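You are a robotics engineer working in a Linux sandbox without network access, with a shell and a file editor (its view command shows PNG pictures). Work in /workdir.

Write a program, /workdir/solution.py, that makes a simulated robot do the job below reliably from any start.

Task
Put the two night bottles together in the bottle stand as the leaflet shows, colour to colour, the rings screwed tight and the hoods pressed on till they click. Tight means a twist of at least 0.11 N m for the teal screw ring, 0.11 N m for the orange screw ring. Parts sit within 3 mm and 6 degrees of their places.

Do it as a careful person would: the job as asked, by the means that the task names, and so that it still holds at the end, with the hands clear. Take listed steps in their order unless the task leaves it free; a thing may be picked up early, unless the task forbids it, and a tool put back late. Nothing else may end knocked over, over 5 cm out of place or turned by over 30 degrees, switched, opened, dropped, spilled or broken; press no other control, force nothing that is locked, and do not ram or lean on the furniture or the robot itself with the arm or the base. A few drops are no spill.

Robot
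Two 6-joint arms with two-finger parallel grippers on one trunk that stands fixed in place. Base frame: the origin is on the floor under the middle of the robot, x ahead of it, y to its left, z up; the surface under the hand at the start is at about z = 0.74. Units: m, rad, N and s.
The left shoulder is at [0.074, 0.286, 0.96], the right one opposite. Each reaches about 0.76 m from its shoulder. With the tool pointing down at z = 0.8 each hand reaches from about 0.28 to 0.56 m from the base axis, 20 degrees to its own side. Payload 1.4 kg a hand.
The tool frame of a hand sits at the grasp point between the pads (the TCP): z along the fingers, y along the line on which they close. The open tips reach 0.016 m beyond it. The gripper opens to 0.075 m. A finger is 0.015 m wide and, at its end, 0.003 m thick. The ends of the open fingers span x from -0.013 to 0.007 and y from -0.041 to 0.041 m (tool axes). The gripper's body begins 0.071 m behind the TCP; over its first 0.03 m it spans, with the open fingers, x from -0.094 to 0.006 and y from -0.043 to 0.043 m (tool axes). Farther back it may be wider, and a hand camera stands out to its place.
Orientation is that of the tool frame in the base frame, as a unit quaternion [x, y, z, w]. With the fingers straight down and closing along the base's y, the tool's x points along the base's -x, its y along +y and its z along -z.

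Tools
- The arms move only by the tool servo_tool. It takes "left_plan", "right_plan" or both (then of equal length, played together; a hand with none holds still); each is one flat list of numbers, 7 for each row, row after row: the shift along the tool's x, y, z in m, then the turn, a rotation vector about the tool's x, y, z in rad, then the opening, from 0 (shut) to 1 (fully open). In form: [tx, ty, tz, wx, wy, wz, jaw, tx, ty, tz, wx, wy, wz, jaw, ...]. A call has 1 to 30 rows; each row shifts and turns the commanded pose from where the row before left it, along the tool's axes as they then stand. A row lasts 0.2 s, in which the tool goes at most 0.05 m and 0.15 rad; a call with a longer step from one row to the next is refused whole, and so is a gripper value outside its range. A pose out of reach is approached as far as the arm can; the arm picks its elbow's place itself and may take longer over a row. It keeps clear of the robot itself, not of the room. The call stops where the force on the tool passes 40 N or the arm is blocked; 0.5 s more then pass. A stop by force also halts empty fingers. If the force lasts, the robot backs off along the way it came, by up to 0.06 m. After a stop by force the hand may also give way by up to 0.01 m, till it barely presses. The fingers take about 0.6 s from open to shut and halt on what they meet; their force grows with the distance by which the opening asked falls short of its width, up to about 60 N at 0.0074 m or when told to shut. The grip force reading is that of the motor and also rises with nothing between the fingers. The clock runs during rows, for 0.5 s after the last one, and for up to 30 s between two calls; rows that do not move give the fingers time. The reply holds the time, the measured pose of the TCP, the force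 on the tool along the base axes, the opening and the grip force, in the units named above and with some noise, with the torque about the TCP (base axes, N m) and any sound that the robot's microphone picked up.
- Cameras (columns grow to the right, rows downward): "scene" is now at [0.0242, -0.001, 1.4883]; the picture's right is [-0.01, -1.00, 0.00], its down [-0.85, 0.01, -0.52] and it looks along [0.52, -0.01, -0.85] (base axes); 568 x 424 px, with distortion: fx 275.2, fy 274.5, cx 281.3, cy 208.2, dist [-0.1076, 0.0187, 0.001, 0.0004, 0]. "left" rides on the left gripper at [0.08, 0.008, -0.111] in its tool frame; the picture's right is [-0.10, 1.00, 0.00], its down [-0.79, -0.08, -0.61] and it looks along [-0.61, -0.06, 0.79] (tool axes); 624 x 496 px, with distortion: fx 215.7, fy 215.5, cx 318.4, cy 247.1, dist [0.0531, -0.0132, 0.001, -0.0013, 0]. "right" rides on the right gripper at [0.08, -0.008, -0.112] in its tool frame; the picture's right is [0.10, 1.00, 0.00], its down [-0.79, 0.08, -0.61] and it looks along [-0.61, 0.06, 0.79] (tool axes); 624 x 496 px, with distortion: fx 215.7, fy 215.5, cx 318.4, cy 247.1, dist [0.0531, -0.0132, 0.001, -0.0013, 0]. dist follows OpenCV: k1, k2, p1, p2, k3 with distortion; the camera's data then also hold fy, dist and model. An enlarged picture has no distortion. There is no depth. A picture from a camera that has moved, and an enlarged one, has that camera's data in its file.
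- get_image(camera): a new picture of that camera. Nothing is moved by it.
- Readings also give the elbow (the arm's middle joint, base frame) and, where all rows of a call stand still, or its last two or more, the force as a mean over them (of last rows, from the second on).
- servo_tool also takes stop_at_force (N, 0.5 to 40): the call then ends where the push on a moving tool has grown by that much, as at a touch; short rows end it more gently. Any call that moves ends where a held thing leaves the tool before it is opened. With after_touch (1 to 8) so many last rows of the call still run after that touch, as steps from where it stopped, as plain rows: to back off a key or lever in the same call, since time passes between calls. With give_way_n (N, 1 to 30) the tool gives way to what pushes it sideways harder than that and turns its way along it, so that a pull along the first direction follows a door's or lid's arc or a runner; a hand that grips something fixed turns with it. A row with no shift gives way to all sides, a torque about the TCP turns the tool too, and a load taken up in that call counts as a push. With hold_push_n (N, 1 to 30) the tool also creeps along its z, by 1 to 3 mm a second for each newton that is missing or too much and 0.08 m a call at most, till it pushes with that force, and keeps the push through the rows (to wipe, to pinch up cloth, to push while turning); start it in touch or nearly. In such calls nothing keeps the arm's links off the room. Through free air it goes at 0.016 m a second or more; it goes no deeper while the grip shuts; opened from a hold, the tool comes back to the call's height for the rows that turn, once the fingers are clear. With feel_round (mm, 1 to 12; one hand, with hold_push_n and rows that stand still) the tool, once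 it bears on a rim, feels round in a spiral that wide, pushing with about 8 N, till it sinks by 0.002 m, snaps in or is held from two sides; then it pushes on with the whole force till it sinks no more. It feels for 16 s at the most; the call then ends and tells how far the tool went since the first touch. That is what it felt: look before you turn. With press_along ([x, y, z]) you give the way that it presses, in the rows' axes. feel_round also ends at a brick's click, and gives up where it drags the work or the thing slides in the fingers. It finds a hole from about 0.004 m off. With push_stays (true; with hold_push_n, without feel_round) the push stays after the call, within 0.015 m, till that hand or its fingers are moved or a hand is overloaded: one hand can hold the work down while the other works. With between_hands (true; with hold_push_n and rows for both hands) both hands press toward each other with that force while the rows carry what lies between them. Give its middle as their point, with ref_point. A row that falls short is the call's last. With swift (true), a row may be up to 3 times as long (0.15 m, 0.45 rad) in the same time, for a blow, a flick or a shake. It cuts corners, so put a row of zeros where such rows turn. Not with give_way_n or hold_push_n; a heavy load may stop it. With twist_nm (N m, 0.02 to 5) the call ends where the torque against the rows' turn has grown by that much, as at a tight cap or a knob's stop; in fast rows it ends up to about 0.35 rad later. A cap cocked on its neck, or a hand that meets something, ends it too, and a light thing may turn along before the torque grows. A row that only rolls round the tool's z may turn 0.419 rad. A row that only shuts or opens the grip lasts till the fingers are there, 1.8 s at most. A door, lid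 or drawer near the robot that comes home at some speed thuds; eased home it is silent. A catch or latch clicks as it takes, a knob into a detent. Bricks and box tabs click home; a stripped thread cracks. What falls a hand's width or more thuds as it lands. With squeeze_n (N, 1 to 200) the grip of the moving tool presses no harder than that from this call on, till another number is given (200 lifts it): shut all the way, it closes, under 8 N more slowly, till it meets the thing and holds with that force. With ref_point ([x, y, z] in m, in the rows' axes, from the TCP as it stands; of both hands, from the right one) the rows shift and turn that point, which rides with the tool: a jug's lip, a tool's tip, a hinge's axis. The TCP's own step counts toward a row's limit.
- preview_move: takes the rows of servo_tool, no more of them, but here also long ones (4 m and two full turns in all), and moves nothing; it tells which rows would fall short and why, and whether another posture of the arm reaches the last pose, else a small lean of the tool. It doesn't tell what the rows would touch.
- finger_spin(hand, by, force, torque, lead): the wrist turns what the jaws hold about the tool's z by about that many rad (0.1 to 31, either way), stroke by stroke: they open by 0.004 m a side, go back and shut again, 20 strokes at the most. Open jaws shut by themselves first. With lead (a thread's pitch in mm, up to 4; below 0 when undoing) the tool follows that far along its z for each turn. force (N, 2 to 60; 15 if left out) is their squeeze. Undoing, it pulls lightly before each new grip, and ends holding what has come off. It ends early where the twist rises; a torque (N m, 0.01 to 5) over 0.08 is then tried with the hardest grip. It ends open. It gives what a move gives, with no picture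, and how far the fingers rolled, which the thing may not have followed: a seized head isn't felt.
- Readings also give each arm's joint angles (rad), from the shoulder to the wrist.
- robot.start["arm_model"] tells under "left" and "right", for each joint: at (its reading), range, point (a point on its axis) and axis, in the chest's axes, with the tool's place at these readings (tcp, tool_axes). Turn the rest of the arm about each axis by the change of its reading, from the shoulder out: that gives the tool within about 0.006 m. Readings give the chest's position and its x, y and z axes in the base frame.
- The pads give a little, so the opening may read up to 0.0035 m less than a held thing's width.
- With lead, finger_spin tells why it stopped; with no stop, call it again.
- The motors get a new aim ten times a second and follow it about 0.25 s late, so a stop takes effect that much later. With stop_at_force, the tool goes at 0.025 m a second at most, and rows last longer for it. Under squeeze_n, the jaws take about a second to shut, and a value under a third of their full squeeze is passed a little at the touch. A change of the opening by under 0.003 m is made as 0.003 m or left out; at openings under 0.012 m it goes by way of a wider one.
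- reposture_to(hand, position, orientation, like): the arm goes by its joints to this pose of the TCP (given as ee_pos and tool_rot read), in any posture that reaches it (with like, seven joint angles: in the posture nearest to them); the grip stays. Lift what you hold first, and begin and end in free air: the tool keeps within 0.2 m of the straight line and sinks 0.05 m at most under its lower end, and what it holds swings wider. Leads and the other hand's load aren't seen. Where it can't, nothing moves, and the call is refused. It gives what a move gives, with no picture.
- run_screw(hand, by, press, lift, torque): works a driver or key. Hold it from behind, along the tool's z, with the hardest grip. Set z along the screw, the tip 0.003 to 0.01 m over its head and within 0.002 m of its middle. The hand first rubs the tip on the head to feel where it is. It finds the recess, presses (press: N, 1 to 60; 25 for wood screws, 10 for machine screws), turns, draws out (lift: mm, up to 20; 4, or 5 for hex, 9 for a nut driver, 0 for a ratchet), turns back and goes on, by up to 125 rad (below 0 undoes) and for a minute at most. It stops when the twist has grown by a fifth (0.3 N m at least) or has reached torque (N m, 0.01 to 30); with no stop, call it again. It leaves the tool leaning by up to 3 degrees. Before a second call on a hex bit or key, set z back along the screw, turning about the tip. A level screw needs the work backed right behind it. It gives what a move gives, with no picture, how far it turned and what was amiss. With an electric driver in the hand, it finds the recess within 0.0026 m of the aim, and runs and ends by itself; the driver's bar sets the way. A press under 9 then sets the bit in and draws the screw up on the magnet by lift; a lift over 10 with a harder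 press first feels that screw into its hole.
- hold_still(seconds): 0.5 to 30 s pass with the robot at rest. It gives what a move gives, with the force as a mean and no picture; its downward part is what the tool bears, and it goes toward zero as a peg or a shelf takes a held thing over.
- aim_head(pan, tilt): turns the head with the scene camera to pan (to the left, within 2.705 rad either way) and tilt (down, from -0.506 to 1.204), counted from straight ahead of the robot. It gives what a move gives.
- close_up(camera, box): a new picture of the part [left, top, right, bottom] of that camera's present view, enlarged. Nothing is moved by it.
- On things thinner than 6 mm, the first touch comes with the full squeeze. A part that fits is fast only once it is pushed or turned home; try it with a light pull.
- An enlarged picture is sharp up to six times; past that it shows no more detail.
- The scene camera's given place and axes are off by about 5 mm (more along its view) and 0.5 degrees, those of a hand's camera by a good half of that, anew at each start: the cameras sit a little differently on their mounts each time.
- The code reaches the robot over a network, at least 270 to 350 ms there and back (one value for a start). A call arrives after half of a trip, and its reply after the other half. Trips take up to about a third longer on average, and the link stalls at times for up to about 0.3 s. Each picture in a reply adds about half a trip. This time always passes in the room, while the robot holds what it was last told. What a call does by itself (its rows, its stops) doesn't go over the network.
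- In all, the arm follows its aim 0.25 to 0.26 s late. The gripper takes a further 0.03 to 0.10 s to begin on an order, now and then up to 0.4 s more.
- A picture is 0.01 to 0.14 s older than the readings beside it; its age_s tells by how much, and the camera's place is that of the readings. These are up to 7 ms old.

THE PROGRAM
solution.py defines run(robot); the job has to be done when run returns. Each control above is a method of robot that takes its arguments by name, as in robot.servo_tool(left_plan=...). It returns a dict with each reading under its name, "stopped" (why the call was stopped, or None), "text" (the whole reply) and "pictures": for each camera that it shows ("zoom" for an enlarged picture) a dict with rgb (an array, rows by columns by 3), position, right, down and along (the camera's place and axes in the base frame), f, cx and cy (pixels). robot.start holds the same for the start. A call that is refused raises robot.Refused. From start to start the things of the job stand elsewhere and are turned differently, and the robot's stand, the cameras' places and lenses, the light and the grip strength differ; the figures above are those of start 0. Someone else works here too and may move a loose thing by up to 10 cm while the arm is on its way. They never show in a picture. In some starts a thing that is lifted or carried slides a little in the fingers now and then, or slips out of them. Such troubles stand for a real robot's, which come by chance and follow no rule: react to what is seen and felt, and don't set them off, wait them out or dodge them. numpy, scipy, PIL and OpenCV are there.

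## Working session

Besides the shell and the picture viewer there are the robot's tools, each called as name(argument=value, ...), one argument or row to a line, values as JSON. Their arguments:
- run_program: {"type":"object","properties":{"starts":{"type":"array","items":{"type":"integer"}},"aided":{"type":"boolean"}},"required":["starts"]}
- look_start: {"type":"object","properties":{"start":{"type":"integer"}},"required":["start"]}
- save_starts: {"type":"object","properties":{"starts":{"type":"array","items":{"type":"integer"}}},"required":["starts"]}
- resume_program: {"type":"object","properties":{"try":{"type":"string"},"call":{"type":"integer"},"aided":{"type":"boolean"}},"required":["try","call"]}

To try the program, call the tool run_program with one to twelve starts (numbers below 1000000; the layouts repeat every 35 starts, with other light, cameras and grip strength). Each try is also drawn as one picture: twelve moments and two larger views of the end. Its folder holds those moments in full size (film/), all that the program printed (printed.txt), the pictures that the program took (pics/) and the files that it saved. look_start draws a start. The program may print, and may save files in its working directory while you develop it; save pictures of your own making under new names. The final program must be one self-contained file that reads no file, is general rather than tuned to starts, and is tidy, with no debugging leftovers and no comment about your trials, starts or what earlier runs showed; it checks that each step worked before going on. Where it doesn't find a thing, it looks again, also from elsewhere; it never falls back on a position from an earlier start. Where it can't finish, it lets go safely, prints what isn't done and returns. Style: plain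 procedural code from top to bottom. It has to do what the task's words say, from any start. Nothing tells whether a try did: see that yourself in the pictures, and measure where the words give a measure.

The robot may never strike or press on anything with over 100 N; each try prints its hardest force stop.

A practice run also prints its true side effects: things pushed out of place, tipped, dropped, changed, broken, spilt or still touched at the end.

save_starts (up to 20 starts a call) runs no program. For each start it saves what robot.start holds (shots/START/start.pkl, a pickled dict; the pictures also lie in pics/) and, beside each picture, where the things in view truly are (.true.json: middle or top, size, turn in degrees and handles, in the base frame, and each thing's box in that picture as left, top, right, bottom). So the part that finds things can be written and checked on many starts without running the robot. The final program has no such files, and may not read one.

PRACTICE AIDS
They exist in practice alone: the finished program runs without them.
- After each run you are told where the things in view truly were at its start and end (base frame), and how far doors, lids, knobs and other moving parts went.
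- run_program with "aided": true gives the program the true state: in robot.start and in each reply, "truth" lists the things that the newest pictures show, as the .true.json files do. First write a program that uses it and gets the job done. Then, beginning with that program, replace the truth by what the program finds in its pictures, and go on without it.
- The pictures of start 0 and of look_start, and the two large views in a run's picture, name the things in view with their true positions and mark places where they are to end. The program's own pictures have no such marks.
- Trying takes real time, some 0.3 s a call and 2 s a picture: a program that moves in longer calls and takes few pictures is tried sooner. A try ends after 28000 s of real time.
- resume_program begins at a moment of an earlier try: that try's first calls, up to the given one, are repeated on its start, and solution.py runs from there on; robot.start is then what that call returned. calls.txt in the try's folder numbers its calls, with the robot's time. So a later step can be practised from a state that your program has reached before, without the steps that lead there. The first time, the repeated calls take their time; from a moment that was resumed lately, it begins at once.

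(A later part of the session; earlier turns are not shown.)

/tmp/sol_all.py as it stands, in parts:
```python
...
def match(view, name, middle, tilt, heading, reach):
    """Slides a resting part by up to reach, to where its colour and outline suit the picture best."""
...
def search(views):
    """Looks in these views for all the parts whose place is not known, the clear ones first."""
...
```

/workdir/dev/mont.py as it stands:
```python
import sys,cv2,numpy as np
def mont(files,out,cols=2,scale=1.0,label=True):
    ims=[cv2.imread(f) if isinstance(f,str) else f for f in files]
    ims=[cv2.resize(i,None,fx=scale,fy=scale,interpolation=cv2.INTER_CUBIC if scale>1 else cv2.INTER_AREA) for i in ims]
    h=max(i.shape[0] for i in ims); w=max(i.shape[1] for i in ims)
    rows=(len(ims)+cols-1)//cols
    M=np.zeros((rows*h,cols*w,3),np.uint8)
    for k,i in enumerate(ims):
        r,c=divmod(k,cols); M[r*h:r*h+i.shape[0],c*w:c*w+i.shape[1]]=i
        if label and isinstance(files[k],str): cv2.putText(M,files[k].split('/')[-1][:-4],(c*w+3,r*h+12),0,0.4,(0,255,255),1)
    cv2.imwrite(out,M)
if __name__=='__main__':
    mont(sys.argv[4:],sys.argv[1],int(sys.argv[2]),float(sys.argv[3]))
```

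```bash
cd /workdir; ls runs | tail -3; grep -v "travel\|jaws \|unload\|bear" runs/043_start108/log.txt | cut -c1-240 | head -90
```

```text
042_start135
042_start136
043_start108
#637 CHECKPOINT next teal hood t 1395.5 cpu 1
#643  check scene orin:0.63/0 obot:0.89/0 osoc:0.66/0 osle:0.79/1 missing []
#643  check scene thoo:0.42/2 trin:0.79/0 tbot:0.78/0 orin:0.59/0 tsoc:0.70/1 obot:0.84/0 osoc:0.53/0 osle:0.83/2 ohoo:0.75/2 tsle:0.84/4 otea:0.41/0 missing []
#643  check scene thoo:0.42/0 tbot:0.82/0 orin:0.60/0 tsoc:0.72/0 obot:0.80/0 osoc:0.57/0 osle:0.79/1 ohoo:0.75/1 tsle:0.82/3 otea:0.51/0 missing []
#643  search scene missing []
#645  check right thoo:0.46/4 tbot:0.73/3 orin:0.51/9 tsoc:0.70/0 obot:0.44/0 osoc:0.59/0 ohoo:0.68/3 tsle:0.69/1 otea:0.33/1 missing []
#647  check left orin:0.67/0 thoo:0.27/2! trin:0.48/3 obot:0.88/0 tbot:0.90/5 osoc:0.85/1 tsoc:0.79/1 osle:0.69/1 tsle:0.74/0 ohoo:0.61/2 otea:0.98/0 missing []
#647  watch True
#649  look 0.6726555841071906 teal hood tsoc:0.91/9 tbot:0.59/2 trin:0.51/2 thoo:0.61/13 | tsoc:0.87/16 tbot:0.44/1 trin:0.31/7! thoo:0.67/10 x [4.4, 3.1, 99.7] [-18.5, 26.4] true [340, -74, 876] t29 est-true [2.8, -0.1, -0.8]
#649 pick teal hood right hood lean 36 az 40 cost 0.9 open 75.0
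#652  check right thoo:0.77/1 trin:0.43/1! tbot:0.74/0 orin:0.46/3 tsoc:0.70/1 obot:0.65/0 osoc:0.64/0 ohoo:0.60/1 otea:0.58/2 missing []
#654   appr 0 True miss [-0.1, 0.0, 0.8] rot 0.2 F [-3.7, -2.2, -1.0] T [-0.01, -0.02, -0.01] o 0.075/0.1
#655  look 0.599225086292105 teal hood thoo:0.60/0 x [4.6, 3.3, 99.5] [-17.3, 26.1] true [340, -74, 876] t29 est-true [2.8, -0.5, -0.7]
#658   appr 22.0 True miss [0.4, 0.2, 0.5] rot 0.2 F [1.4, 2.1, 0.6] T [-0.04, 0.0, -0.04] o 0.075/0.0
#659  look 0.611973065293361 teal hood thoo:0.61/0 x [4.7, 3.4, 99.4] [-17.1, 26.0] true [340, -74, 876] t29 est-true [2.9, -0.4, -0.8]
#662   appr 8.0 True miss [0.7, -0.3, -0.7] rot 0.3 F [-0.9, -0.9, 1.5] T [-0.02, 0.04, -0.01] o 0.075/0.0
#663  look 0.6104158815342875 teal hood thoo:0.61/0 x [4.6, 3.5, 99.4] [-17.1, 26.0] true [340, -74, 876] t29 est-true [2.8, -0.4, -0.8]
#666   appr 0 True miss [0.1, 0.4, -0.2] rot 0.3 F [-0.2, -0.4, 1.8] T [-0.02, 0.02, 0.03] o 0.075/0.0
#668   rise F [0.7, 0.1, -2.1] T [0.01, -0.04, 0.0] o 0.0551/17.5
#668 seat teal hood cost 0.7
#670  check right trin:0.56/0 tbot:0.75/0 tsoc:0.71/2 orin:0.46/0 obot:0.62/0 osoc:0.68/0 ohoo:0.59/0 tsle:0.60/3 osle:0.70/1 ttea:0.63/0 missing []
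#672  check left orin:0.63/0 trin:0.59/0 obot:0.93/0 tbot:0.82/0 osoc:0.83/0 tsoc:0.83/0 osle:0.62/2 tsle:0.91/1 ohoo:0.59/1 otea:0.58/0 ttea:0.47/0 missing []
#672  watch True
#674  look 0.7659574468085106 teal hood tsoc:0.89/2 tbot:0.64/1 ttea:0.15/0! trin:0.74/1 thoo:0.77/2 | ttea:0.59/1 trin:0.52/3 thoo:0.59/1 x [13.3, 0.0, 27.2] [-0.1, -0.4] true [320, -88, 936] t1 est-true [1.7, -0.6, -1.5]
#678   appr 49.0 True miss [-0.5, -0.4, 0.7] rot 0.1 F [-2.4, -1.3, 0.0] T [-0.01, 0.02, -0.06] o 0.0551/17.7
#681   appr 27.0 True miss [0.7, -1.9, -0.6] rot 0.4 F [-0.1, -0.7, 1.9] T [-0.01, 0.04, -0.01] o 0.0551/17.3
#683  look 0.8011695906432749 teal hood tsoc:0.90/2 tbot:0.61/1 trin:0.81/1 thoo:0.80/1 | trin:0.69/1 thoo:0.54/1 x [13.2, 0.0, 27.4] [-0.2, -0.2] true [324, -84, 904] t1 est-true [1.9, -0.7, -1.2]
#687   appr 16.0 True miss [0.4, 0.4, 0.7] rot 0.2 F [-0.6, -0.3, 1.2] T [-0.07, 0.06, -0.04] o 0.0551/17.6
#691   appr 0 True miss [0.2, -0.0, -0.4] rot 0.2 F [-0.4, -0.2, 2.2] T [-0.05, 0.05, -0.02] o 0.0551/17.5
#693  look 0.7512953367875648 teal hood tsoc:0.92/2 tbot:0.58/6 trin:0.81/1 thoo:0.75/1 | tbot:0.60/0 trin:0.81/0 thoo:0.58/0 x [13.3, -0.0, 27.4] [-0.2, -0.0] true [324, -84, 876] t1 est-true [2.1, -1.2, -1.0]
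#698   TEXT heard: snap
#698   pressed [321.7, -90.6, 872.5] F [-1.4, -1.8, 18.8] T [0.05, 0.06, 0.07] o 0.0549/39.8 1
#701   rise F [0.6, -0.0, -2.8] T [0.03, -0.04, 0.02] o 0.069/0.0
#701 CHECKPOINT next teal hood t 1549.6 cpu 35
#701 pick orange hood right hood lean 20 az 10 cost 1.0 open 75.0
#704  check right ohoo:0.71/0 tsle:0.55/0 osle:0.56/1 missing []
#710   appr 0 True miss [0.2, 0.8, 0.9] rot 0.2 F [-3.6, -0.9, 1.2] T [-0.05, 0.04, 0.05] o 0.0749/0.1
#711  look 0.0 orange hood ohoo:0.00/0! x  [0.0, -0.2] true [541, -100, 767] t0 est-true [35.2, -83.8, -1.2]
#711 PRINT the orange hood is not where it should be
#713 CHECKPOINT next teal hood t 1578.8 cpu 36
#718  check scene orin:0.65/0 obot:0.89/0 osoc:0.64/0 osle:0.79/1 missing ['orange hood']
#718  check scene thoo:0.80/3 trin:0.94/0 tbot:0.80/0 orin:0.61/0 tsoc:0.72/2 obot:0.86/0 osoc:0.67/0 osle:0.83/2 tsle:0.87/4 otea:0.51/0 missing ['orange hood']
#718  check scene thoo:0.81/2 trin:0.97/0 tbot:0.82/0 orin:0.60/0 tsoc:0.71/1 obot:0.84/0 osoc:0.68/0 osle:0.75/1 tsle:0.82/2 otea:0.72/0 missing ['orange hood']
#718   found orange hood [536.1, -100.5, 767.0] tilt 0 true [541, -100, 767] t0 est-true [-4.9, -0.5, 0.0]
#718  search scene missing []
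#718 pick orange hood right hood lean 20 az 20 cost 0.9 open 75.0
#720  check right orin:0.63/0 obot:0.67/0 ohoo:0.67/3 osoc:0.81/3 tsle:0.60/2 osle:0.70/0 otea:0.32/3 missing []
#725   appr 0 True miss [0.6, 0.3, 1.2] rot 0.4 F [-2.5, -1.1, 1.4] T [0.01, 0.02, 0.04] o 0.0749/0.1
#726  look 0.6801438966940021 orange hood ohoo:0.68/1 x  [0.6, -1.2] true [541, -100, 767] t0 est-true [-1.1, -1.0, -0.1]
#729   appr 22.0 True miss [0.0, 0.8, 0.4] rot 0.4 F [3.9, 2.2, -0.2] T [-0.06, 0.05, -0.01] o 0.0749/0.1
#730  look 0.6250006926801549 orange hood ohoo:0.63/0 x  [0.8, -1.5] true [541, -100, 767] t0 est-true [-1.1, -1.0, -0.1]
#733   appr 8.0 True miss [-0.2, -0.3, -0.5] rot 0.2 F [-4.8, -1.5, 1.3] T [-0.03, 0.02, -0.05] o 0.0749/0.1
#734  look 0.5579710144927537 orange hood ohoo:0.56/0 x  [0.8, -1.7] true [541, -100, 767] t0 est-true [-1.1, -1.0, -0.1]
#737   appr 0 True miss [-0.1, -0.2, -0.4] rot 0.2 F [-0.5, 0.0, 2.0] T [-0.04, 0.06, -0.03] o 0.0749/0.1
#739   rise F [0.4, 0.1, -2.0] T [0.0, -0.07, -0.03] o 0.0498/15.4
#739 seat orange hood cost 0.4
#741  check right thoo:0.69/0 orin:0.53/0 obot:0.72/0 osoc:0.73/1 tsle:0.61/1 osle:0.73/1 missing []
#743  check left thoo:0.74/5 orin:0.41/3! obot:0.95/17 tbot:0.85/13 osoc:0.84/0 tsoc:0.78/3 osle:0.65/3 otea:0.85/0 missing []
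#743  watch True
#745  look 0.7916666666666666 orange hood osoc:0.86/5 obot:0.73/2 otea:0.48/0 orin:0.81/8 ohoo:0.79/0 | otea:0.56/10 orin:0.56/2 ohoo:0.58/0 x [6.0, 0.0, 29.9] [-0.1, 3.3] true [426, -41, 933] t3 est-true [2.8, -1.2, -1.3]
#748   appr 49.0 True miss [-0.4, 0.2, 0.0] rot 0.0 F [4.7, 2.8, 0.6] T [-0.03, 0.03, 0.03] o 0.0498/15.4
#751   appr 27.0 True miss [-1.3, -0.8, 0.8] rot 0.2 F [-4.0, -3.7, -0.7] T [-0.06, -0.01, 0.03] o 0.0551/18.5
#753  look 0.7956989247311828 orange hood osoc:0.91/3 obot:0.69/2 orin:0.87/4 ohoo:0.80/1 | orin:0.69/0 ohoo:0.60/0 x [6.0, -0.0, 29.9] [-0.1, 3.6] true [428, -40, 903] t1 est-true [1.8, -0.9, -1.5]
#756   appr 16.0 True miss [-0.7, -0.1, -0.3] rot 0.1 F [-0.1, -0.2, 1.8] T [-0.06, 0.05, 0.01] o 0.0551/18.5
#761   appr 0 True miss [-1.1, -0.4, 0.1] rot 0.3 F [1.3, 1.1, 4.5] T [-0.11, 0.09, 0.01] o 0.0551/18.4
#763  look 0.6917966120665668 orange hood osoc:0.90/5 obot:0.59/1 orin:0.98/1 ohoo:0.69/1 | obot:0.70/1 orin:0.87/0 ohoo:0.59/1 x [6.4, -0.0, 30.0] [-0.2, 3.5] true [428, -39, 876] t1 est-true [1.7, -2.0, -1.7]
#768   TEXT heard: snap
#768   pressed [422.4, -44.6, 873.3] F [-1.1, -1.6, 17.3] T [-0.02, 0.1, 0.01] o 0.0547/46.0 1
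#771   rise F [1.1, 0.4, -2.2] T [0.01, -0.07, 0.03] o 0.0688/0.1
#771 CHECKPOINT next teal hood t 1694.9 cpu 47
#771 inspect teal hood
#774 inspected teal hood tsoc:0.83/2 thoo:0.66/4 true [325, -83, 874] t0 est-true [0.9, -2.5, 0.4]
#774 CHECKPOINT next orange hood t 1705.3 cpu 47
#774 inspect orange hood
#775 inspected orange hood osoc:0.83/2 ohoo:0.59/6 true [429, -39, 874] t0 est-true [-0.2, -2.7, 0.5]
#775 PRINT Both bottles are put together.
#775 END t 1705.3 cpu 47
```

resume_program(
  try="042_start136",
  call=477,
  aided=true,
)

```text
start 136: the program ran to its end; ended at 1923 s after 415 calls; force stops 0; side effects: none; picture: runs/044_start136/film.png
truly, at the start (base frame, m): bottle stand middle [0.454, 0.1, 0.758], turned -90.0 degrees; teal wide bottle middle [0.588, 0.229, 0.79], turned 117.0 degrees; vent tube middle [0.347, -0.016, 0.779], turned 121.0 degrees; wide teat middle [0.446, 0.421, 0.759], turned -28.0 degrees; orange wide bottle middle [0.619, -0.039, 0.79], turned 84.0 degrees; vent tube middle [0.491, -0.083, 0.779], turned 68.0 degrees; wide teat middle [0.353, -0.108, 0.759], turned 164.0 degrees; teal screw ring middle [0.542, 0.325, 0.748], turned -145.0 degrees; teal bottle hood middle [0.266, 0.292, 0.767], turned -144.0 degrees; orange screw ring middle [0.375, -0.193, 0.748], turned 1.0 degrees; orange bottle hood middle [0.551, -0.175, 0.767], turned 21.0 degrees; tube holder middle [0.57, 0.1, 0.777], turned -90.0 degrees
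truly, at the end (base frame, m): bottle stand middle [0.454, 0.1, 0.758], turned -90.0 degrees; teal wide bottle middle [0.448, 0.208, 0.794], turned -48.0 degrees; vent tube middle [0.44, 0.226, 0.78], turned -106.0 degrees; orange wide bottle middle [0.307, -0.01, 0.79], turned -5.0 degrees; vent tube middle [0.307, -0.01, 0.813], turned 82.0 degrees; wide teat middle [0.307, -0.01, 0.861], turned 147.0 degrees; teal screw ring middle [0.433, 0.246, 0.767], turned 24.0 degrees; teal bottle hood middle [0.266, 0.292, 0.767], turned -144.0 degrees; orange screw ring middle [0.308, -0.01, 0.845], turned -25.0 degrees; orange bottle hood middle [0.551, -0.175, 0.767], turned 21.0 degrees
#616 the orange ring is not where it should be
#700 the left hand meets something on its way down
#746 the orange ring is not to be seen
#770 the orange ring is not to be seen
#794 the orange ring is not to be seen
#818 the orange ring is not to be seen
#842 the orange ring is not to be seen
#866 the orange ring is not to be seen
#890 the orange ring is not to be seen
#892 Not done: orange ring, teal hood, orange hood
```

resume_program(
  try="042_start110",
  call=449,
  aided=true,
)

```text
start 110: the program ran to its end; ended at 1074 s after 72 calls; force stops 0; side effects: none; picture: runs/045_start110/film.png
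truly, at the start (base frame, m): bottle stand middle [0.408, -0.046, 0.758], turned 5.0 degrees; teal wide bottle middle [0.47, 0.174, 0.79], turned -132.0 degrees; vent tube middle [0.357, 0.263, 0.754], turned 3.0 degrees; wide teat middle [0.462, 0.086, 0.759], turned 51.0 degrees; orange wide bottle middle [0.302, 0.076, 0.79], turned 40.0 degrees; vent tube middle [0.611, -0.122, 0.779], turned -168.0 degrees; wide teat middle [0.535, -0.157, 0.759], turned 153.0 degrees; teal screw ring middle [0.364, 0.326, 0.748], turned -67.0 degrees; teal bottle hood middle [0.571, 0.169, 0.767], turned -127.0 degrees; orange screw ring middle [0.626, -0.252, 0.748], turned -66.0 degrees; orange bottle hood middle [0.529, -0.246, 0.767], turned 78.0 degrees
truly, at the end (base frame, m): bottle stand middle [0.408, -0.046, 0.758], turned 5.0 degrees; teal wide bottle middle [0.352, -0.044, 0.802], turned -161.0 degrees; vent tube middle [0.464, -0.033, 0.825], turned 18.0 degrees; wide teat middle [0.351, -0.042, 0.873], turned 30.0 degrees; orange wide bottle middle [0.464, -0.033, 0.802], turned -26.0 degrees; vent tube middle [0.352, -0.043, 0.825], turned -109.0 degrees; wide teat middle [0.603, -0.102, 0.753], turned 82.0 degrees; teal screw ring middle [0.364, 0.326, 0.748], turned -67.0 degrees; teal bottle hood middle [0.571, 0.169, 0.767], turned -127.0 degrees; orange screw ring middle [0.626, -0.252, 0.748], turned -66.0 degrees; orange bottle hood middle [0.529, -0.246, 0.767], turned 78.0 degrees
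#461 the orange teat is not on its tube
#470 the orange teat can't be reached
#477 the orange teat can't be reached
#484 the orange teat can't be reached
#491 the orange teat can't be reached
#498 the orange teat can't be reached
#505 the orange teat can't be reached
#512 the orange teat can't be reached
#519 the orange teat can't be reached
#521 Not done: orange teat, teal ring, orange ring, teal hood, orange hood
```

```bash
cd /workdir; grep -v "travel\|unload\|bear\|check " runs/044_start136/log.txt | cut -c1-250 | head -130
```

```text
#477 CHECKPOINT next teal ring t 1027.0 cpu 1
#484  search scene missing []
#488  watch True
#490  look 0.7574967613964303 teal ring tsoc:0.90/8 tbot:0.61/5 ttea:0.25/0! trin:0.66/4 | tsoc:0.87/5 tbot:0.80/6 ttea:0.07/1! trin:0.76/0 x [1.8, 5.4, 116.0] [-40.8, 20.6] true [464, 168, 876] t46 est-true [-9.3, 7.8, -1.1]
#490 pick teal ring left ring lean 43 az 60 cost 1.4 open 72.3
#494   appr 0 True miss [0.9, -0.1, 0.4] rot 0.3 F [6.0, -1.5, 1.3] T [0.06, 0.02, -0.03] o 0.0725/0.2
#495  look 0.7381732015961714 teal ring trin:0.74/0 x [2.0, 5.0, 116.0] [-40.3, 20.5] true [464, 168, 876] t46 est-true [-9.3, 7.3, -1.0]
#498   appr 22.0 True miss [0.1, 0.6, -0.5] rot 0.6 F [-1.4, 0.2, 1.1] T [0.01, 0.01, -0.01] o 0.0725/0.0
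#499  look 0.7234648143856508 teal ring trin:0.72/0 x [1.9, 5.0, 116.0] [-40.2, 20.5] true [464, 168, 876] t46 est-true [-9.3, 7.3, -1.1]
#502   appr 8.0 True miss [0.1, -0.5, -0.3] rot 0.5 F [-0.0, 0.1, 1.6] T [-0.06, 0.05, 0.06] o 0.0725/0.0
#503  look 0.7223049197927528 teal ring trin:0.72/0 x [1.9, 4.9, 115.9] [-40.1, 20.5] true [464, 168, 876] t46 est-true [-9.3, 7.2, -1.1]
#506   appr 0 True miss [1.6, -0.1, 2.2] rot 0.5 F [2.9, -0.5, 0.8] T [0.01, 0.02, 0.05] o 0.0725/0.0
#507   rise F [0.4, 0.2, -2.5] T [0.0, -0.07, 0.03] o 0.0725/0.0
#512   appr 0 True miss [0.0, 0.8, 1.8] rot 0.3 F [-1.1, 0.1, 0.9] T [0.05, 0.03, 0.0] o 0.0725/0.1
#513   jaws 0 F [-2.3, 0.3, 0.4] T [0.08, -0.03, -0.01] o 0.0504/15.2
#514   rise F [0.7, -0.7, -1.9] T [0.01, -0.03, 0.0] o 0.0504/14.6
#514 seat teal ring cost 0.9
#518  watch True
#520  look 0.8124196369066866 teal ring tsoc:0.91/7 tbot:0.67/5 ttub:0.96/0 ttea:0.69/2 trin:0.70/0 | ttea:0.50/12 trin:0.81/0 x [10.9, -0.1, 20.2] [-0.2, -0.0] true [455, 156, 919] t1 est-true [-9.1, 7.9, -0.4]
#524   appr 49.0 True miss [-0.7, -0.4, -0.7] rot 0.3 F [0.5, -0.4, 1.8] T [0.0, 0.06, 0.03] o 0.0502/14.0
#527   appr 23.0 True miss [0.3, -0.1, 0.7] rot 0.2 F [0.0, -0.4, 2.0] T [-0.01, 0.07, 0.03] o 0.0502/13.8
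#529  look 0.6719802239419388 teal ring tsoc:0.94/3 tbot:0.62/5 ttub:0.94/0 ttea:0.75/1 trin:0.67/4 | tbot:0.63/0 ttub:0.55/4 ttea:0.38/2 trin:0.82/34! x [9.9, -0.0, 18.9] [-0.2, 0.1] true [458, 158, 880] t1 est-true [-9.5, 7.8, 0.1]
#532   appr 12.0 True miss [0.1, 0.3, -0.2] rot 0.2 F [-0.2, -0.3, 2.2] T [0.04, 0.02, 0.04] o 0.0502/13.4
#535   appr 0 True miss [0.3, 0.2, 0.2] rot 0.3 F [-0.2, -0.1, 1.8] T [0.0, 0.04, 0.02] o 0.0502/13.9
#537  look 0.7726379148763443 teal ring tsoc:0.93/2 tbot:0.60/12 trin:0.69/1 | tbot:0.59/0 ttea:0.33/1 trin:0.77/2 x [10.8, -0.0, 19.9] [-0.2, -0.2] true [459, 158, 857] t1 est-true [-9.6, 7.9, 0.1]
#538   jaws 63.3 F [-0.2, -0.6, 2.2] T [0.05, 0.04, 0.07] o 0.0631/0.1
#539   rise F [-0.1, -0.5, -2.5] T [-0.01, -0.06, 0.03] o 0.0631/0.1
#541  look 0.7488514986559599 teal ring tsoc:0.88/2 tbot:0.59/4 ttea:0.32/0 trin:0.74/1 | tbot:0.72/1 ttea:0.36/0 trin:0.75/0 x [0.0, -0.4, 94.8] [0.2, 0.2] true [460, 157, 857] t0 est-true [-9.6, 8.4, -0.6]
#541 CHECKPOINT next teal ring t 1178.4 cpu 30
#541 strokes teal ring left [ 10.  70. 180.]
#546  watch True
#550   appr 12.0 True miss [-1.8, 1.4, 0.1] rot 0.2 F [-2.8, 1.0, 0.8] T [-0.07, 0.0, -0.01] o 0.0749/0.1
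#552  look 0.7823242388173965 teal ring tsoc:0.87/3 tbot:0.59/4 ttea:0.45/0 trin:0.68/1 | tsoc:0.85/2 tbot:0.75/1 ttea:0.52/4 trin:0.78/2 x [0.2, -0.0, 95.0] [-0.0, 0.1] true [460, 157, 857] t0 est-true [-10.0, 8.3, -0.4]
#556   appr 0 True miss [-0.2, -0.0, 0.1] rot 0.3 F [2.0, -0.4, 0.9] T [-0.04, 0.05, -0.02] o 0.0749/0.0
#557   jaws 0 F [0.2, 0.0, 1.7] T [-0.03, 0.02, -0.03] o 0.0554/36.4
#559   press [450.0, 164.6, 857.1] F [0.9, -0.0, 16.3] T [-0.12, -0.18, -0.02] o 0.0554/36.3
#563   jaws 75.0 F [-0.6, 0.2, 1.7] T [-0.08, 0.01, 0.03] o 0.0749/0.0
#564   rise F [0.0, -0.2, -1.0] T [-0.04, 0.03, 0.04] o 0.0749/0.1
#568  look 0.7402071862655938 teal ring tsoc:0.83/2 tbot:0.60/20 ttea:0.23/0! trin:0.68/3 | tsoc:0.89/0 tbot:0.77/5 ttea:0.34/6 trin:0.74/6 x [-0.0, -0.0, 93.1] [-0.1, -0.0] true [461, 156, 855] t0 est-true [-10.1, 8.9, -0.3]
#571   appr 0 True miss [0.7, 0.1, -0.1] rot 0.5 F [-5.0, 1.6, -0.1] T [-0.05, 0.03, -0.02] o 0.0749/0.1
#572   jaws 0 F [-4.1, 1.2, 0.0] T [-0.07, 0.01, -0.04] o 0.0545/35.9
#574   press [449.8, 163.9, 854.1] F [0.1, 0.2, 16.1] T [-0.16, -0.1, -0.01] o 0.0545/35.9
#580   jaws 75.0 F [-0.8, 0.2, 0.1] T [-0.06, 0.0, 0.02] o 0.0749/0.1
#581   rise F [-0.1, -0.2, -2.6] T [-0.03, -0.01, 0.05] o 0.0749/0.2
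#585  look 0.7465132154608268 teal ring tsoc:0.86/3 tbot:0.60/7 ttea:0.25/0! trin:0.71/2 | tsoc:0.86/0 tbot:0.70/2 ttea:0.50/9 trin:0.75/6 x [-0.1, 0.1, 91.4] [-0.1, -0.1] true [461, 156, 853] t0 est-true [-10.4, 9.2, -0.0]
#589   appr 0 True miss [1.0, -0.2, 1.7] rot 0.4 F [1.9, -0.6, 0.7] T [-0.05, 0.07, 0.0] o 0.0749/0.1
#590   jaws 0 F [-0.8, 0.3, 1.4] T [-0.05, -0.05, -0.03] o 0.0557/35.7
#592   press [449.9, 164.9, 851.8] F [-1.6, 0.8, 16.3] T [-0.17, -0.28, -0.06] o 0.0557/36.4
#593   TEXT stopped in row 28 (left hand): the torque grew by the amount asked; the commanded pose is now the measured one
#595   press [451.9, 162.2, 850.2] F [0.3, 0.9, 16.5] T [-0.18, 0.15, -0.14] o 0.0557/36.0
#601   jaws 75.0 F [-4.8, 1.7, 0.4] T [-0.06, -0.03, 0.03] o 0.0749/0.1
#602   rise F [-1.9, 0.8, -1.3] T [-0.04, -0.04, 0.08] o 0.0749/0.1
#604  look 0.7981704659451823 teal ring tsoc:0.83/6 tbot:0.62/15 trin:0.80/1 | tsoc:0.91/1 tbot:0.73/8 ttea:0.58/5 trin:0.70/4 x [-0.2, -0.2, 89.5] [-0.1, -0.2] true [461, 155, 852] t0 est-true [-10.4, 8.0, -0.9]
#605   rise F [0.4, 0.2, -2.2] T [-0.02, -0.03, 0.04] o 0.0749/0.0
#605 CHECKPOINT next orange ring t 1336.4 cpu 35
#605 pick orange ring right ring lean 28 az 20 cost 1.3 open 72.3
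#615   appr 0 True miss [0.2, -0.3, -0.1] rot 0.2 F [0.1, -0.1, 2.2] T [-0.04, 0.07, 0.03] o 0.072/0.1
#616  look 0.0 orange ring orin:0.00/0! x  [-0.1, -0.1] true [423, -122, 748] t0 est-true [-51.5, -60.5, 1.0]
#616 PRINT the orange ring is not where it should be
#618 CHECKPOINT next orange ring t 1369.9 cpu 37
#623   found orange ring [415.4, -112.2, 748.5] tilt 0 true [423, -122, 748] t0 est-true [-7.6, 9.8, 0.5]
#623  search scene missing []
#623 pick orange ring left ring lean 28 az 310 cost 1.2 open 72.3
#632   appr 0 True miss [-0.7, 1.0, 0.7] rot 0.5 F [-2.4, 2.7, 0.6] T [-0.03, -0.02, -0.02] o 0.0749/0.0
#633  look 0.7913849409250143 orange ring orin:0.79/0 x  [0.1, 0.3] true [423, -122, 748] t0 est-true [-7.9, 8.5, 0.5]
#635   appr 22.0 True miss [1.0, -1.4, -0.1] rot 0.4 F [-0.4, 0.2, 1.8] T [0.05, 0.05, 0.0] o 0.0749/0.0
#636  look 0.7949106104821722 orange ring orin:0.79/0 x  [0.1, 0.3] true [423, -122, 748] t0 est-true [-7.9, 8.4, 0.5]
#639   appr 8.0 True miss [-0.9, 1.4, -0.8] rot 0.6 F [0.5, -0.8, 1.7] T [0.07, -0.01, 0.05] o 0.0749/0.0
#640  look 0.7979253844936641 orange ring orin:0.80/0 x  [0.1, 0.4] true [423, -122, 748] t0 est-true [-7.9, 8.2, 0.5]
#643   appr 0 True miss [1.6, -1.5, 1.3] rot 0.5 F [-2.7, 3.1, 1.8] T [0.01, 0.04, 0.07] o 0.0749/0.0
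#644   rise F [0.3, -0.4, -2.9] T [-0.02, -0.02, 0.03] o 0.0749/0.1
#648   appr 0 True miss [-0.4, 1.3, 0.2] rot 0.3 F [-0.7, 0.9, 1.6] T [0.05, 0.06, 0.0] o 0.0749/0.1
#649   jaws 0 F [-2.2, 2.4, 1.5] T [0.05, 0.09, 0.05] o 0.0499/10.8
#650   rise F [0.7, -0.3, -2.2] T [-0.07, -0.05, 0.02] o 0.0499/11.1
#650 seat orange ring cost 0.6
#654  watch True
#656  look 0.7930760454127083 orange ring osoc:0.81/9 obot:0.64/0 otub:0.72/6 otea:0.72/0 orin:0.66/0 | otub:0.56/1 otea:0.70/2 orin:0.79/0 x [8.2, -0.0, 22.4] [0.1, 0.2] true [455, 45, 917] t0 est-true [-8.1, 9.4, -1.0]
#660   appr 49.0 True miss [-0.9, -0.9, -0.8] rot 0.3 F [-0.2, 0.0, 1.6] T [0.08, -0.01, -0.03] o 0.0499/11.1
#663   appr 23.0 True miss [-0.5, 0.7, 0.2] rot 0.2 F [-0.1, 0.3, 1.8] T [0.01, 0.09, 0.01] o 0.0499/11.2
#665  look 0.81599784823554 orange ring osoc:0.86/2 obot:0.67/1 otub:0.78/5 otea:0.72/1 orin:0.74/1 | obot:0.78/0 otub:0.49/0 otea:0.57/5 orin:0.82/0 x [8.3, -0.0, 22.1] [0.1, 0.1] true [459, 45, 881] t0 est-true [-8.3, 9.3, -0.8]
#668   appr 12.0 True miss [-1.3, 0.5, 0.4] rot 0.4 F [1.0, -0.6, 1.5] T [0.08, 0.01, 0.01] o 0.0499/10.5
#669   rise F [0.6, -0.2, -3.1] T [0.0, -0.05, 0.01] o 0.0499/11.5
#672   appr 12.0 True miss [0.8, 0.0, -0.6] rot 0.3 F [0.2, -0.4, 0.6] T [0.06, 0.05, -0.01] o 0.0499/11.1
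#677   appr 0 True miss [-3.6, 2.6, 1.0] rot 1.1 F [1.1, -0.4, 5.7] T [-0.02, 0.07, 0.0] o 0.0494/8.9
#679  look 0.7553179554882922 orange ring osoc:0.88/3 obot:0.65/1 orin:0.73/7 | obot:0.68/2 otub:0.38/2! otea:0.31/4 orin:0.76/2 x [8.9, 0.0, 20.5] [0.3, 7.1] true [463, 43, 858] t5 est-true [-8.4, 9.4, -0.8]
#680   rise F [0.4, 0.3, -3.3] T [-0.02, -0.05, -0.01] o 0.0492/14.4
#680   appr 23.0 True miss [-3.3, 1.4, 0.1] rot 6.7 F [0.4, 0.3, -3.3] T [-0.02, -0.05, -0.01] o 0.0492/14.4
#682  look 0.6419308531173517 orange ring osoc:0.12/16! obot:0.17/11! otub:0.29/12! otea:0.42/1 orin:0.13/0! | obot:0.39/4 otub:0.11/2! otea:0.05/1! orin:0.64/0 x [5.9, 0.0, 21.3] [0.2, 3.7] true [462, 43, 880] t3 est-true [-7.6, 10.8, -0.5]
#690   appr 12.0 True miss [5.0, -3.1, 4.6] rot 1.7 F [-1.2, 1.2, 0.2] T [-0.06, -0.17, -0.04] o 0.049/14.2
#691   rise F [2.1, -0.8, -3.2] T [-0.06, -0.15, -0.02] o 0.049/13.8
#692   appr 12.0 True miss [7.0, -4.0, -0.3] rot 2.3 F [3.2, -1.8, 0.2] T [0.03, -0.01, -0.04] o 0.049/12.9
#693   rise F [0.1, -0.2, -3.0] T [0.02, -0.02, 0.04] o 0.049/13.7
#696   appr 12.0 True miss [3.9, -2.0, -0.1] rot 0.9 F [-1.6, 1.0, 1.4] T [0.12, 0.16, -0.06] o 0.049/13.2
#697   rise F [0.8, 0.0, -3.0] T [0.04, 0.01, 0.02] o 0.049/13.1
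#700   appr 12.0 False miss [-1.0, 1.3, -8.1] rot 0.5 F [1.0, -0.5, 7.7] T [0.04, 0.15, -0.03] o 0.049/13.1
#700 PRINT the left hand meets something on its way down
#704 CHECKPOINT next orange ring t 1541.4 cpu 47
#710  search scene missing []
#710 put_down orange ring
#713  look 0.6101839717499131 orange ring orin:0.61/0 x [5.0, -0.0, 22.1] [0.2, 0.5] true [307, -4, 865] t3 est-true [-5.7, 7.5, 0.1]
#716   appr 12.0 False miss [-6.9, 16.6, -83.2] rot 4.5 F [-3.2, 4.4, 21.8] T [0.1, 0.26, -0.03] o 0.049/14.0
#717   appr 1.0 False miss [-6.7, 16.4, -93.9] rot 4.3 F [-1.8, 1.4, 13.9] T [-0.32, 0.13, -0.07] o 0.049/13.9
#722   jaws 63.3 F [-0.3, -1.0, 4.1] T [-0.09, 0.17, 0.03] o 0.0629/0.6
#723   rise F [-0.1, -0.0, -2.4] T [-0.1, 0.01, 0.01] o 0.0629/0.1
#723 CHECKPOINT next orange ring t 1589.2 cpu 53
#728  search scene missing ['orange ring']
#730  search left missing ['orange ring']
#732  search left missing ['orange ring']
#734  search left missing ['orange ring']
#736  search left missing ['orange ring']
#739  search right missing ['orange ring']
#741  search right missing ['orange ring']
#743  search right missing ['orange ring']
#745  search right missing ['orange ring']
#746 PRINT the orange ring is not to be seen
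#748 CHECKPOINT next orange ring t 1641.2 cpu 56
#752  search scene missing ['orange ring']
#754  search left missing ['orange ring']
#756  search left missing ['orange ring']
#758  search left missing ['orange ring']
#760  search left missing ['orange ring']
#763  search right missing ['orange ring']
#765  search right missing ['orange ring']
#767  search right missing ['orange ring']
#769  search right missing ['orange ring']
#770 PRINT the orange ring is not to be seen
#772 CHECKPOINT next orange ring t 1688.3 cpu 59
#776  search scene missing ['orange ring']
#778  search left missing ['orange ring']
#780  search left missing ['orange ring']
```

```bash
cd /workdir; grep -v "travel\|unload\|bear" runs/045_start110/log.txt | cut -c1-250 | head -30
```

```text
#449 CHECKPOINT next orange teat t 959.4 cpu 1
#455  check scene otea:0.77/0 tbot:0.83/0 tsoc:0.71/0 obot:0.95/0 osoc:0.71/0 trin:0.73/0 tsle:0.83/2 osle:0.84/1 thoo:0.74/0 missing []
#455  check scene otea:0.56/1 tbot:0.83/2 tsoc:0.70/1 obot:0.90/1 osoc:0.74/0 trin:0.75/0 tsle:0.79/2 osle:0.86/1 ohoo:0.77/0 thoo:0.74/0 orin:0.80/0 ttea:0.72/0 otub:1.00/0 missing []
#455  check scene otea:0.50/0 tbot:0.82/2 tsoc:0.72/0 obot:0.83/1 osoc:0.71/0 tsle:0.87/2 ohoo:0.75/0 orin:0.78/0 ttea:0.75/0 missing []
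#455  search scene missing []
#457  check right tbot:0.87/0 obot:0.66/1 osoc:0.69/1 ohoo:0.66/2 tsle:0.65/1 osle:0.67/0 orin:0.66/0 thoo:0.59/7 trin:0.64/3 ttea:0.77/0 otub:0.77/1 otea:0.43/2 missing []
#459  check left thoo:0.61/1 osle:0.62/3 otea:0.28/0! tbot:0.75/0 obot:0.78/1 tsoc:0.84/0 tsle:0.58/0 osoc:0.75/1 orin:0.61/2 ttea:0.61/0 missing []
#459  watch True
#461  look 0.45274578537814353 orange teat osoc:0.92/2 obot:0.64/5 otea:0.29/0! | obot:0.59/3 otub:0.64/2 otea:0.45/0 x [-0.7, -1.1, 95.8] [-1.4, -7.0] true [351, -42, 873] t0 est-true [116.1, 3.4, -5.6]
#461 PRINT the orange teat is not on its tube
#463 CHECKPOINT next orange teat t 1005.6 cpu 18
#469  check scene tbot:0.85/0 tsoc:0.73/0 obot:0.94/0 osoc:0.72/0 trin:0.76/0 tsle:0.82/1 osle:0.84/1 thoo:0.67/0 missing ['orange teat']
#469  check scene tbot:0.80/1 tsoc:0.70/0 obot:0.87/1 osoc:0.74/0 trin:0.74/0 tsle:0.86/1 osle:0.84/1 ohoo:0.76/0 thoo:0.52/0 orin:0.80/0 ttea:0.80/0 otub:0.68/0 missing ['orange teat']
#469  check scene tbot:0.83/1 tsoc:0.71/0 obot:0.85/1 osoc:0.69/0 tsle:0.85/1 ohoo:0.75/0 orin:0.80/0 ttea:0.78/0 otub:0.67/0 missing ['orange teat']
#469   found orange teat [608.5, -107.3, 753.4] tilt 112 true [603, -102, 753] t116 est-true [5.5, -5.3, 0.4]
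#469  search scene missing []
#470  check scene obot:0.78/1 tsle:0.48/4 ohoo:0.34/0! otea:0.83/11 orin:0.83/1 otub:0.79/2 missing []
#470 PRINT the orange teat can't be reached
#472 CHECKPOINT next orange teat t 1025.0 cpu 22
#476  check scene tbot:0.85/0 tsoc:0.71/0 obot:0.97/0 osoc:0.72/0 trin:0.77/0 tsle:0.82/2 osle:0.85/1 thoo:0.76/0 missing []
#476  check scene tbot:0.83/1 tsoc:0.70/1 obot:0.88/1 osoc:0.75/0 trin:0.70/0 tsle:0.88/1 osle:0.83/1 ohoo:0.77/0 thoo:0.54/0 otea:0.81/0 orin:0.79/0 ttea:0.81/0 otub:0.70/0 missing []
#476  check scene tbot:0.84/1 tsoc:0.72/0 obot:0.84/1 osoc:0.70/0 tsle:0.81/1 ohoo:0.73/0 otea:0.81/0 orin:0.78/0 ttea:0.75/0 otub:0.67/0 missing []
#476  search scene missing []
#477  check scene obot:0.76/0 tsle:0.51/2 ohoo:0.30/7! otea:0.79/2 orin:0.85/4 otub:0.84/3 missing []
#477 PRINT the orange teat can't be reached
#479 CHECKPOINT next orange teat t 1032.0 cpu 23
#483  check scene tbot:0.78/0 tsoc:0.73/0 obot:0.97/0 osoc:0.78/0 trin:0.74/0 tsle:0.78/0 osle:0.79/1 thoo:0.54/0 missing []
#483  check scene tbot:0.82/1 tsoc:0.69/0 obot:0.85/1 osoc:0.69/0 trin:0.70/1 tsle:0.86/1 osle:0.84/1 ohoo:0.76/0 thoo:0.52/0 otea:0.80/0 orin:0.78/0 ttea:0.81/0 otub:0.70/0 missing []
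#483  check scene tbot:0.81/1 tsoc:0.74/0 obot:0.82/0 osoc:0.71/0 tsle:0.81/1 ohoo:0.76/0 otea:0.80/0 orin:0.79/0 ttea:0.77/0 otub:0.70/0 missing []
#483  search scene missing []
```

```bash
cd /workdir; awk '/^#6(6[6-9]|7[0-9]|80) /{p=1} /^#681 /{p=0} p' runs/044_start136/texts.txt | grep "^#\|left_ee\|left_tool\|left_ft\|left_mean\|left_joint\|left_open" | cut -c1-170; python dev/mont.py v/a.png 3 0.8 runs/044_start136/o{664,665,678,679,681,682}.jpg
```

```text
#666 servo_tool {'left_plan': (5, [0.0018, -0.0003, 0.0034, 0.0035, -0.0016, -0.0007], 0.0)}
left_ee_pos: [0.4582, 0.0452, 0.8925]
left_tool_rot: [0.269, 0.931, -0.052, 0.241]
left_ft_force: [0.7, -0.6, 1.5]
left_mean force: [-0.19, 0.17, 2.02]
left_ft_torque: [0.03, 0.05, 0.0]
left_opening: 0.0499
left_joint angles: [0.583, 0.527, 0.0, 1.539, 0.578, 1.614, 0.009]
#667 servo_tool {'left_plan': (5, [0.0016, -0.0005, 0.0036, 0.0032, -0.0023, -0.0006], 0.0)}
left_ee_pos: [0.4586, 0.0459, 0.8882]
left_tool_rot: [0.268, 0.931, -0.051, 0.241]
left_ft_force: [-3.4, 2.1, 0.9]
left_mean force: [-1.78, 1.09, 1.1]
left_ft_torque: [0.07, 0.03, 0.0]
left_opening: 0.0499
left_joint angles: [0.581, 0.532, 0.0, 1.548, 0.564, 1.613, 0.009]
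#668 servo_tool {'left_plan': (5, [0.0014, -0.0011, 0.0033, 0.005, -0.0027, 0.0006], 0.0)}
left_ee_pos: [0.4596, 0.0441, 0.8842]
left_tool_rot: [0.269, 0.93, -0.054, 0.245]
left_ft_force: [1.1, -0.9, 0.9]
left_mean force: [0.97, -0.63, 1.46]
left_ft_torque: [0.08, 0.01, 0.01]
left_opening: 0.0499
left_joint angles: [0.583, 0.534, 0.0, 1.564, 0.536, 1.613, 0.01]
#669 servo_tool {'left_plan': (6, [-0.0058, 0.0003, -0.0105, 0.0, 0.0, 0.0], 0.0)}
left_ee_pos: [0.4604, 0.0433, 0.8925]
left_tool_rot: [0.269, 0.929, -0.055, 0.247]
left_ft_force: [-1.0, -0.5, -2.0]
left_mean force: [0.62, -0.19, -3.07]
left_ft_torque: [0.0, -0.05, 0.01]
left_opening: 0.0499
left_joint angles: [0.583, 0.527, 0.0, 1.543, 0.56, 1.611, 0.01]
#670 servo_tool {'left_plan': (6, [0.0037, -0.0001, 0.0024, 0.0009, 0.0086, -0.0004], 0.0)}
left_ee_pos: [0.4586, 0.0441, 0.8906]
left_tool_rot: [0.269, 0.93, -0.055, 0.243]
left_ft_force: [1.7, -0.6, -0.3]
left_mean force: [2.54, -1.97, 0.31]
left_ft_torque: [0.01, -0.08, -0.01]
left_opening: 0.0499
left_joint angles: [0.583, 0.529, 0.0, 1.546, 0.565, 1.607, 0.01]
#671 servo_tool {'left_plan': (5, [0.0019, 0.0001, 0.0023, -0.0008, 0.0023, 0.0006], 0.0)}
left_ee_pos: [0.457, 0.0459, 0.8879]
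left_tool_rot: [0.269, 0.931, -0.054, 0.239]
left_ft_force: [-3.2, 1.4, -0.5]
left_mean force: [-0.07, -0.09, -0.03]
left_ft_torque: [0.05, 0.03, 0.01]
left_opening: 0.0499
left_joint angles: [0.581, 0.529, 0.0, 1.553, 0.565, 1.607, 0.01]
#672 servo_tool {'left_plan': (5, [0.0005, -0.0004, 0.0035, -0.0011, -0.0045, 0.0012], 0.0)}
left_ee_pos: [0.4573, 0.0447, 0.8852]
left_tool_rot: [0.27, 0.931, -0.055, 0.24]
left_ft_force: [3.5, -2.2, 0.7]
left_mean force: [0.21, -0.35, 0.58]
left_ft_torque: [0.06, 0.05, -0.01]
left_opening: 0.0499
left_joint angles: [0.583, 0.532, 0.0, 1.56, 0.553, 1.609, 0.01]
#673 servo_tool {'left_plan': (6, [0.002, -0.0001, 0.0037, 0.0, 0.0, 0.0], 0.0)}
left_ee_pos: [0.4581, 0.0445, 0.8837]
left_tool_rot: [0.27, 0.93, -0.055, 0.242]
left_ft_force: [0.3, 0.0, 0.8]
left_mean force: [0.2, 0.21, 2.03]
left_ft_torque: [0.04, 0.04, -0.01]
left_opening: 0.0499
left_joint angles: [0.583, 0.534, 0.0, 1.566, 0.541, 1.607, 0.01]
#674 servo_tool {'left_plan': (5, [0.0018, -0.0001, 0.0032, 0.0, 0.0, 0.0], 0.0)}
left_ee_pos: [0.4584, 0.0443, 0.8798]
left_tool_rot: [0.269, 0.93, -0.056, 0.243]
left_ft_force: [-0.9, 0.9, 2.2]
left_mean force: [-0.29, 0.14, 2.44]
left_ft_torque: [0.04, 0.01, 0.0]
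left_opening: 0.0499
left_joint angles: [0.583, 0.539, 0.0, 1.574, 0.527, 1.607, 0.01]
#675 servo_tool {'left_plan': (5, [0.0017, -0.0001, 0.0031, 0.0, 0.0, 0.0], 0.0)}
left_ee_pos: [0.4609, 0.0435, 0.8786]
left_tool_rot: [0.268, 0.929, -0.055, 0.248]
left_ft_force: [-1.1, 0.6, 5.2]
left_mean force: [-0.59, 0.72, 4.58]
left_ft_torque: [0.09, 0.01, -0.03]
left_opening: 0.0499
left_joint angles: [0.583, 0.541, 0.0, 1.58, 0.506, 1.611, 0.01]
#676 servo_tool {'left_plan': (5, [0.0014, -0.0001, 0.0026, 0.0, 0.0, 0.0], 0.0)}
left_ee_pos: [0.4632, 0.0425, 0.8768]
left_tool_rot: [0.267, 0.928, -0.056, 0.255]
left_ft_force: [0.0, -0.4, 6.0]
left_mean force: [0.17, 0.32, 6.23]
left_ft_torque: [0.07, 0.01, -0.03]
left_opening: 0.0499
left_joint angles: [0.583, 0.543, 0.0, 1.588, 0.483, 1.616, 0.01]
#677 servo_tool {'left_plan': (6, [0.002, -0.0001, 0.0036, 0.0, 0.0, 0.0], 0.0)}
left_ee_pos: [0.4616, 0.0421, 0.8717]
left_tool_rot: [0.268, 0.928, -0.057, 0.251]
left_ft_force: [1.4, -1.0, 5.3]
left_mean force: [1.09, -0.43, 5.7]
left_ft_torque: [-0.02, 0.07, 0.0]
left_opening: 0.0494
left_joint angles: [0.583, 0.55, 0.0, 1.597, 0.476, 1.609, 0.01]
#678 close_up {'camera': 'right', 'box': [254, 140, 365, 228]}
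#679 close_up {'camera': 'left', 'box': [220, 135, 418, 292]}
#680 servo_tool {'left_plan': (9, [-0.0151, 0.0008, -0.0275, 0.0, 0.0, 0.0], 0.0)}
left_ee_pos: [0.4594, 0.0433, 0.8939]
left_tool_rot: [0.27, 0.931, -0.054, 0.241]
left_ft_force: [0.3, -0.3, -3.5]
left_mean force: [0.37, 0.27, -3.27]
left_ft_torque: [-0.02, -0.05, -0.01]
left_opening: 0.0492
left_joint angles: [0.585, 0.534, 0.0, 1.522, 0.59, 1.609, 0.01]
```

View /workdir/v/a.png

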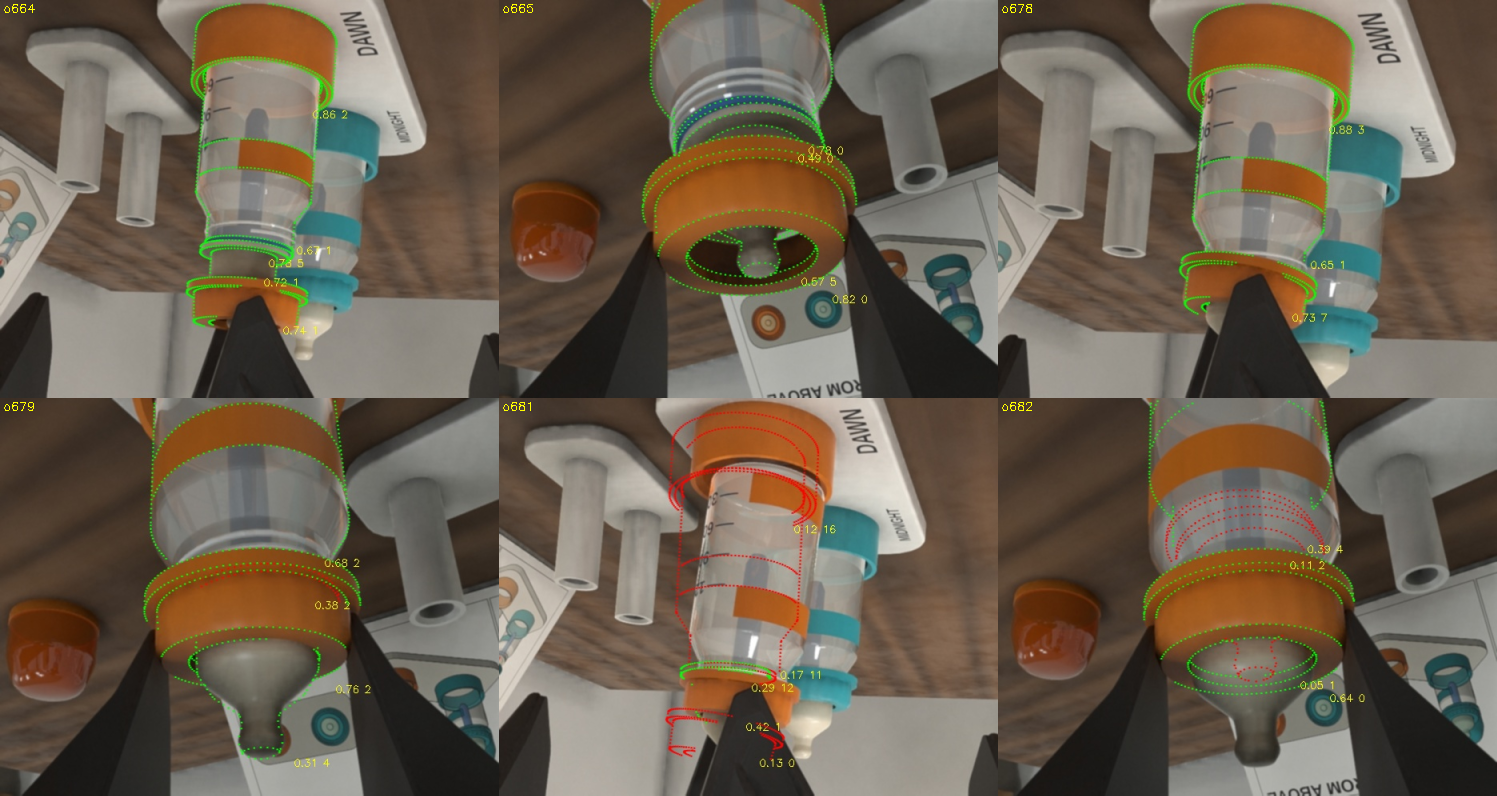

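```bash
cd /workdir; cat > dev/retry.py <<'E'
import re,glob,collections,numpy as np
D=collections.defaultdict(list)
for f in sorted(glob.glob('runs/03[0-6]_*/log.txt')+glob.glob('runs/04[2-9]_*/log.txt')):
    L=open(f).read().split('\n');cur=None
    for i,l in enumerate(L):
        m=re.match(r'#(\d+) seat (\w+) (\w+)',l)
        if m: cur=m[3]
        if 'CHECKPOINT' in l: cur=None
        m=re.match(r'#(\d+)   appr 0 (\w+) miss (\[.*?\]) rot ([\d.]+) F (\[.*?\])',l)
        if m and cur and ' look ' in L[i+1]:
            t=re.search(r'x (\[.*?\]) (\[.*?\])(?: true \[.*?\] t(\d+))?',L[i+1])
            D[cur].append((np.hypot(*eval(m[3])[:2]),eval(m[3])[2],eval(m[5])[2],np.hypot(*eval(t[2])),int(t[3] or -1),'rise' in L[i+2],f[5:-8]+'#'+m[1]))
for k,v in D.items():
    print(k,len(v),'retries',sum(x[5] for x in v),'aside pct',np.round(np.percentile([x[0] for x in v],[50,75,90,97,100]),1))
    for x in v:
        if x[5] or x[0]>3 or (k in('ring','hood') and x[4]>2): print('    aside %.1f dz %.1f F %.1f swing %.1f true tilt %d retry %s %s'%x)
E
python dev/retry.py
```

```text
bottle 109 retries 0 aside pct [1.  1.3 1.7 1.9 2.9]
tube 109 retries 3 aside pct [0.7 1.1 1.4 2.  6.4]
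    aside 0.6 dz -6.5 F -0.0 swing 0.5 true tilt 1 retry True 030_start10#208
    aside 1.7 dz 0.8 F 1.7 swing 7.1 true tilt 0 retry True 030_start8#213
    aside 6.4 dz -2.9 F 7.6 swing 3.0 true tilt 2 retry True 036_start130#269
teat 109 retries 3 aside pct [0.9 1.4 2.  4.3 9.7]
    aside 3.3 dz 1.9 F 1.8 swing 2.4 true tilt 1 retry False 030_start15#297
    aside 7.3 dz -0.5 F 4.8 swing 13.6 true tilt 13 retry True 032_start10#257
    aside 9.7 dz -3.6 F 7.8 swing 0.7 true tilt 29 retry True 034_start115#322
    aside 4.6 dz -7.9 F 7.4 swing 0.7 true tilt 3 retry True 034_start127#264
    aside 5.8 dz -0.5 F 9.0 swing 3.8 true tilt 18 retry False 034_start127#277
ring 111 retries 6 aside pct [0.8 1.3 1.7 3.5 7.2]
    aside 0.6 dz -0.1 F 4.0 swing 5.9 true tilt 5 retry True 030_start15#349
    aside 1.1 dz -0.3 F 3.2 swing 2.1 true tilt 3 retry False 030_start25#418
    aside 3.1 dz -6.1 F 7.4 swing 0.1 true tilt 1 retry True 034_start113#360
    aside 3.7 dz 0.4 F 3.4 swing 9.1 true tilt 7 retry True 034_start118#338
    aside 7.2 dz -2.0 F 7.2 swing 17.4 true tilt 6 retry True 034_start118#360
    aside 5.8 dz -1.3 F 7.6 swing 23.9 true tilt 5 retry True 042_start105#469
    aside 4.4 dz 1.0 F 5.7 swing 7.1 true tilt 5 retry True 044_start136#677
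hood 108 retries 3 aside pct [0.9 1.2 1.6 1.9 5.6]
    aside 1.6 dz -9.8 F 8.5 swing 2.1 true tilt 1 retry True 036_start136#665
    aside 5.6 dz -9.1 F 7.0 swing 3.9 true tilt 18 retry True 042_start106#850
    aside 2.0 dz 0.7 F 0.6 swing 15.6 true tilt 1 retry True 042_start106#864
```

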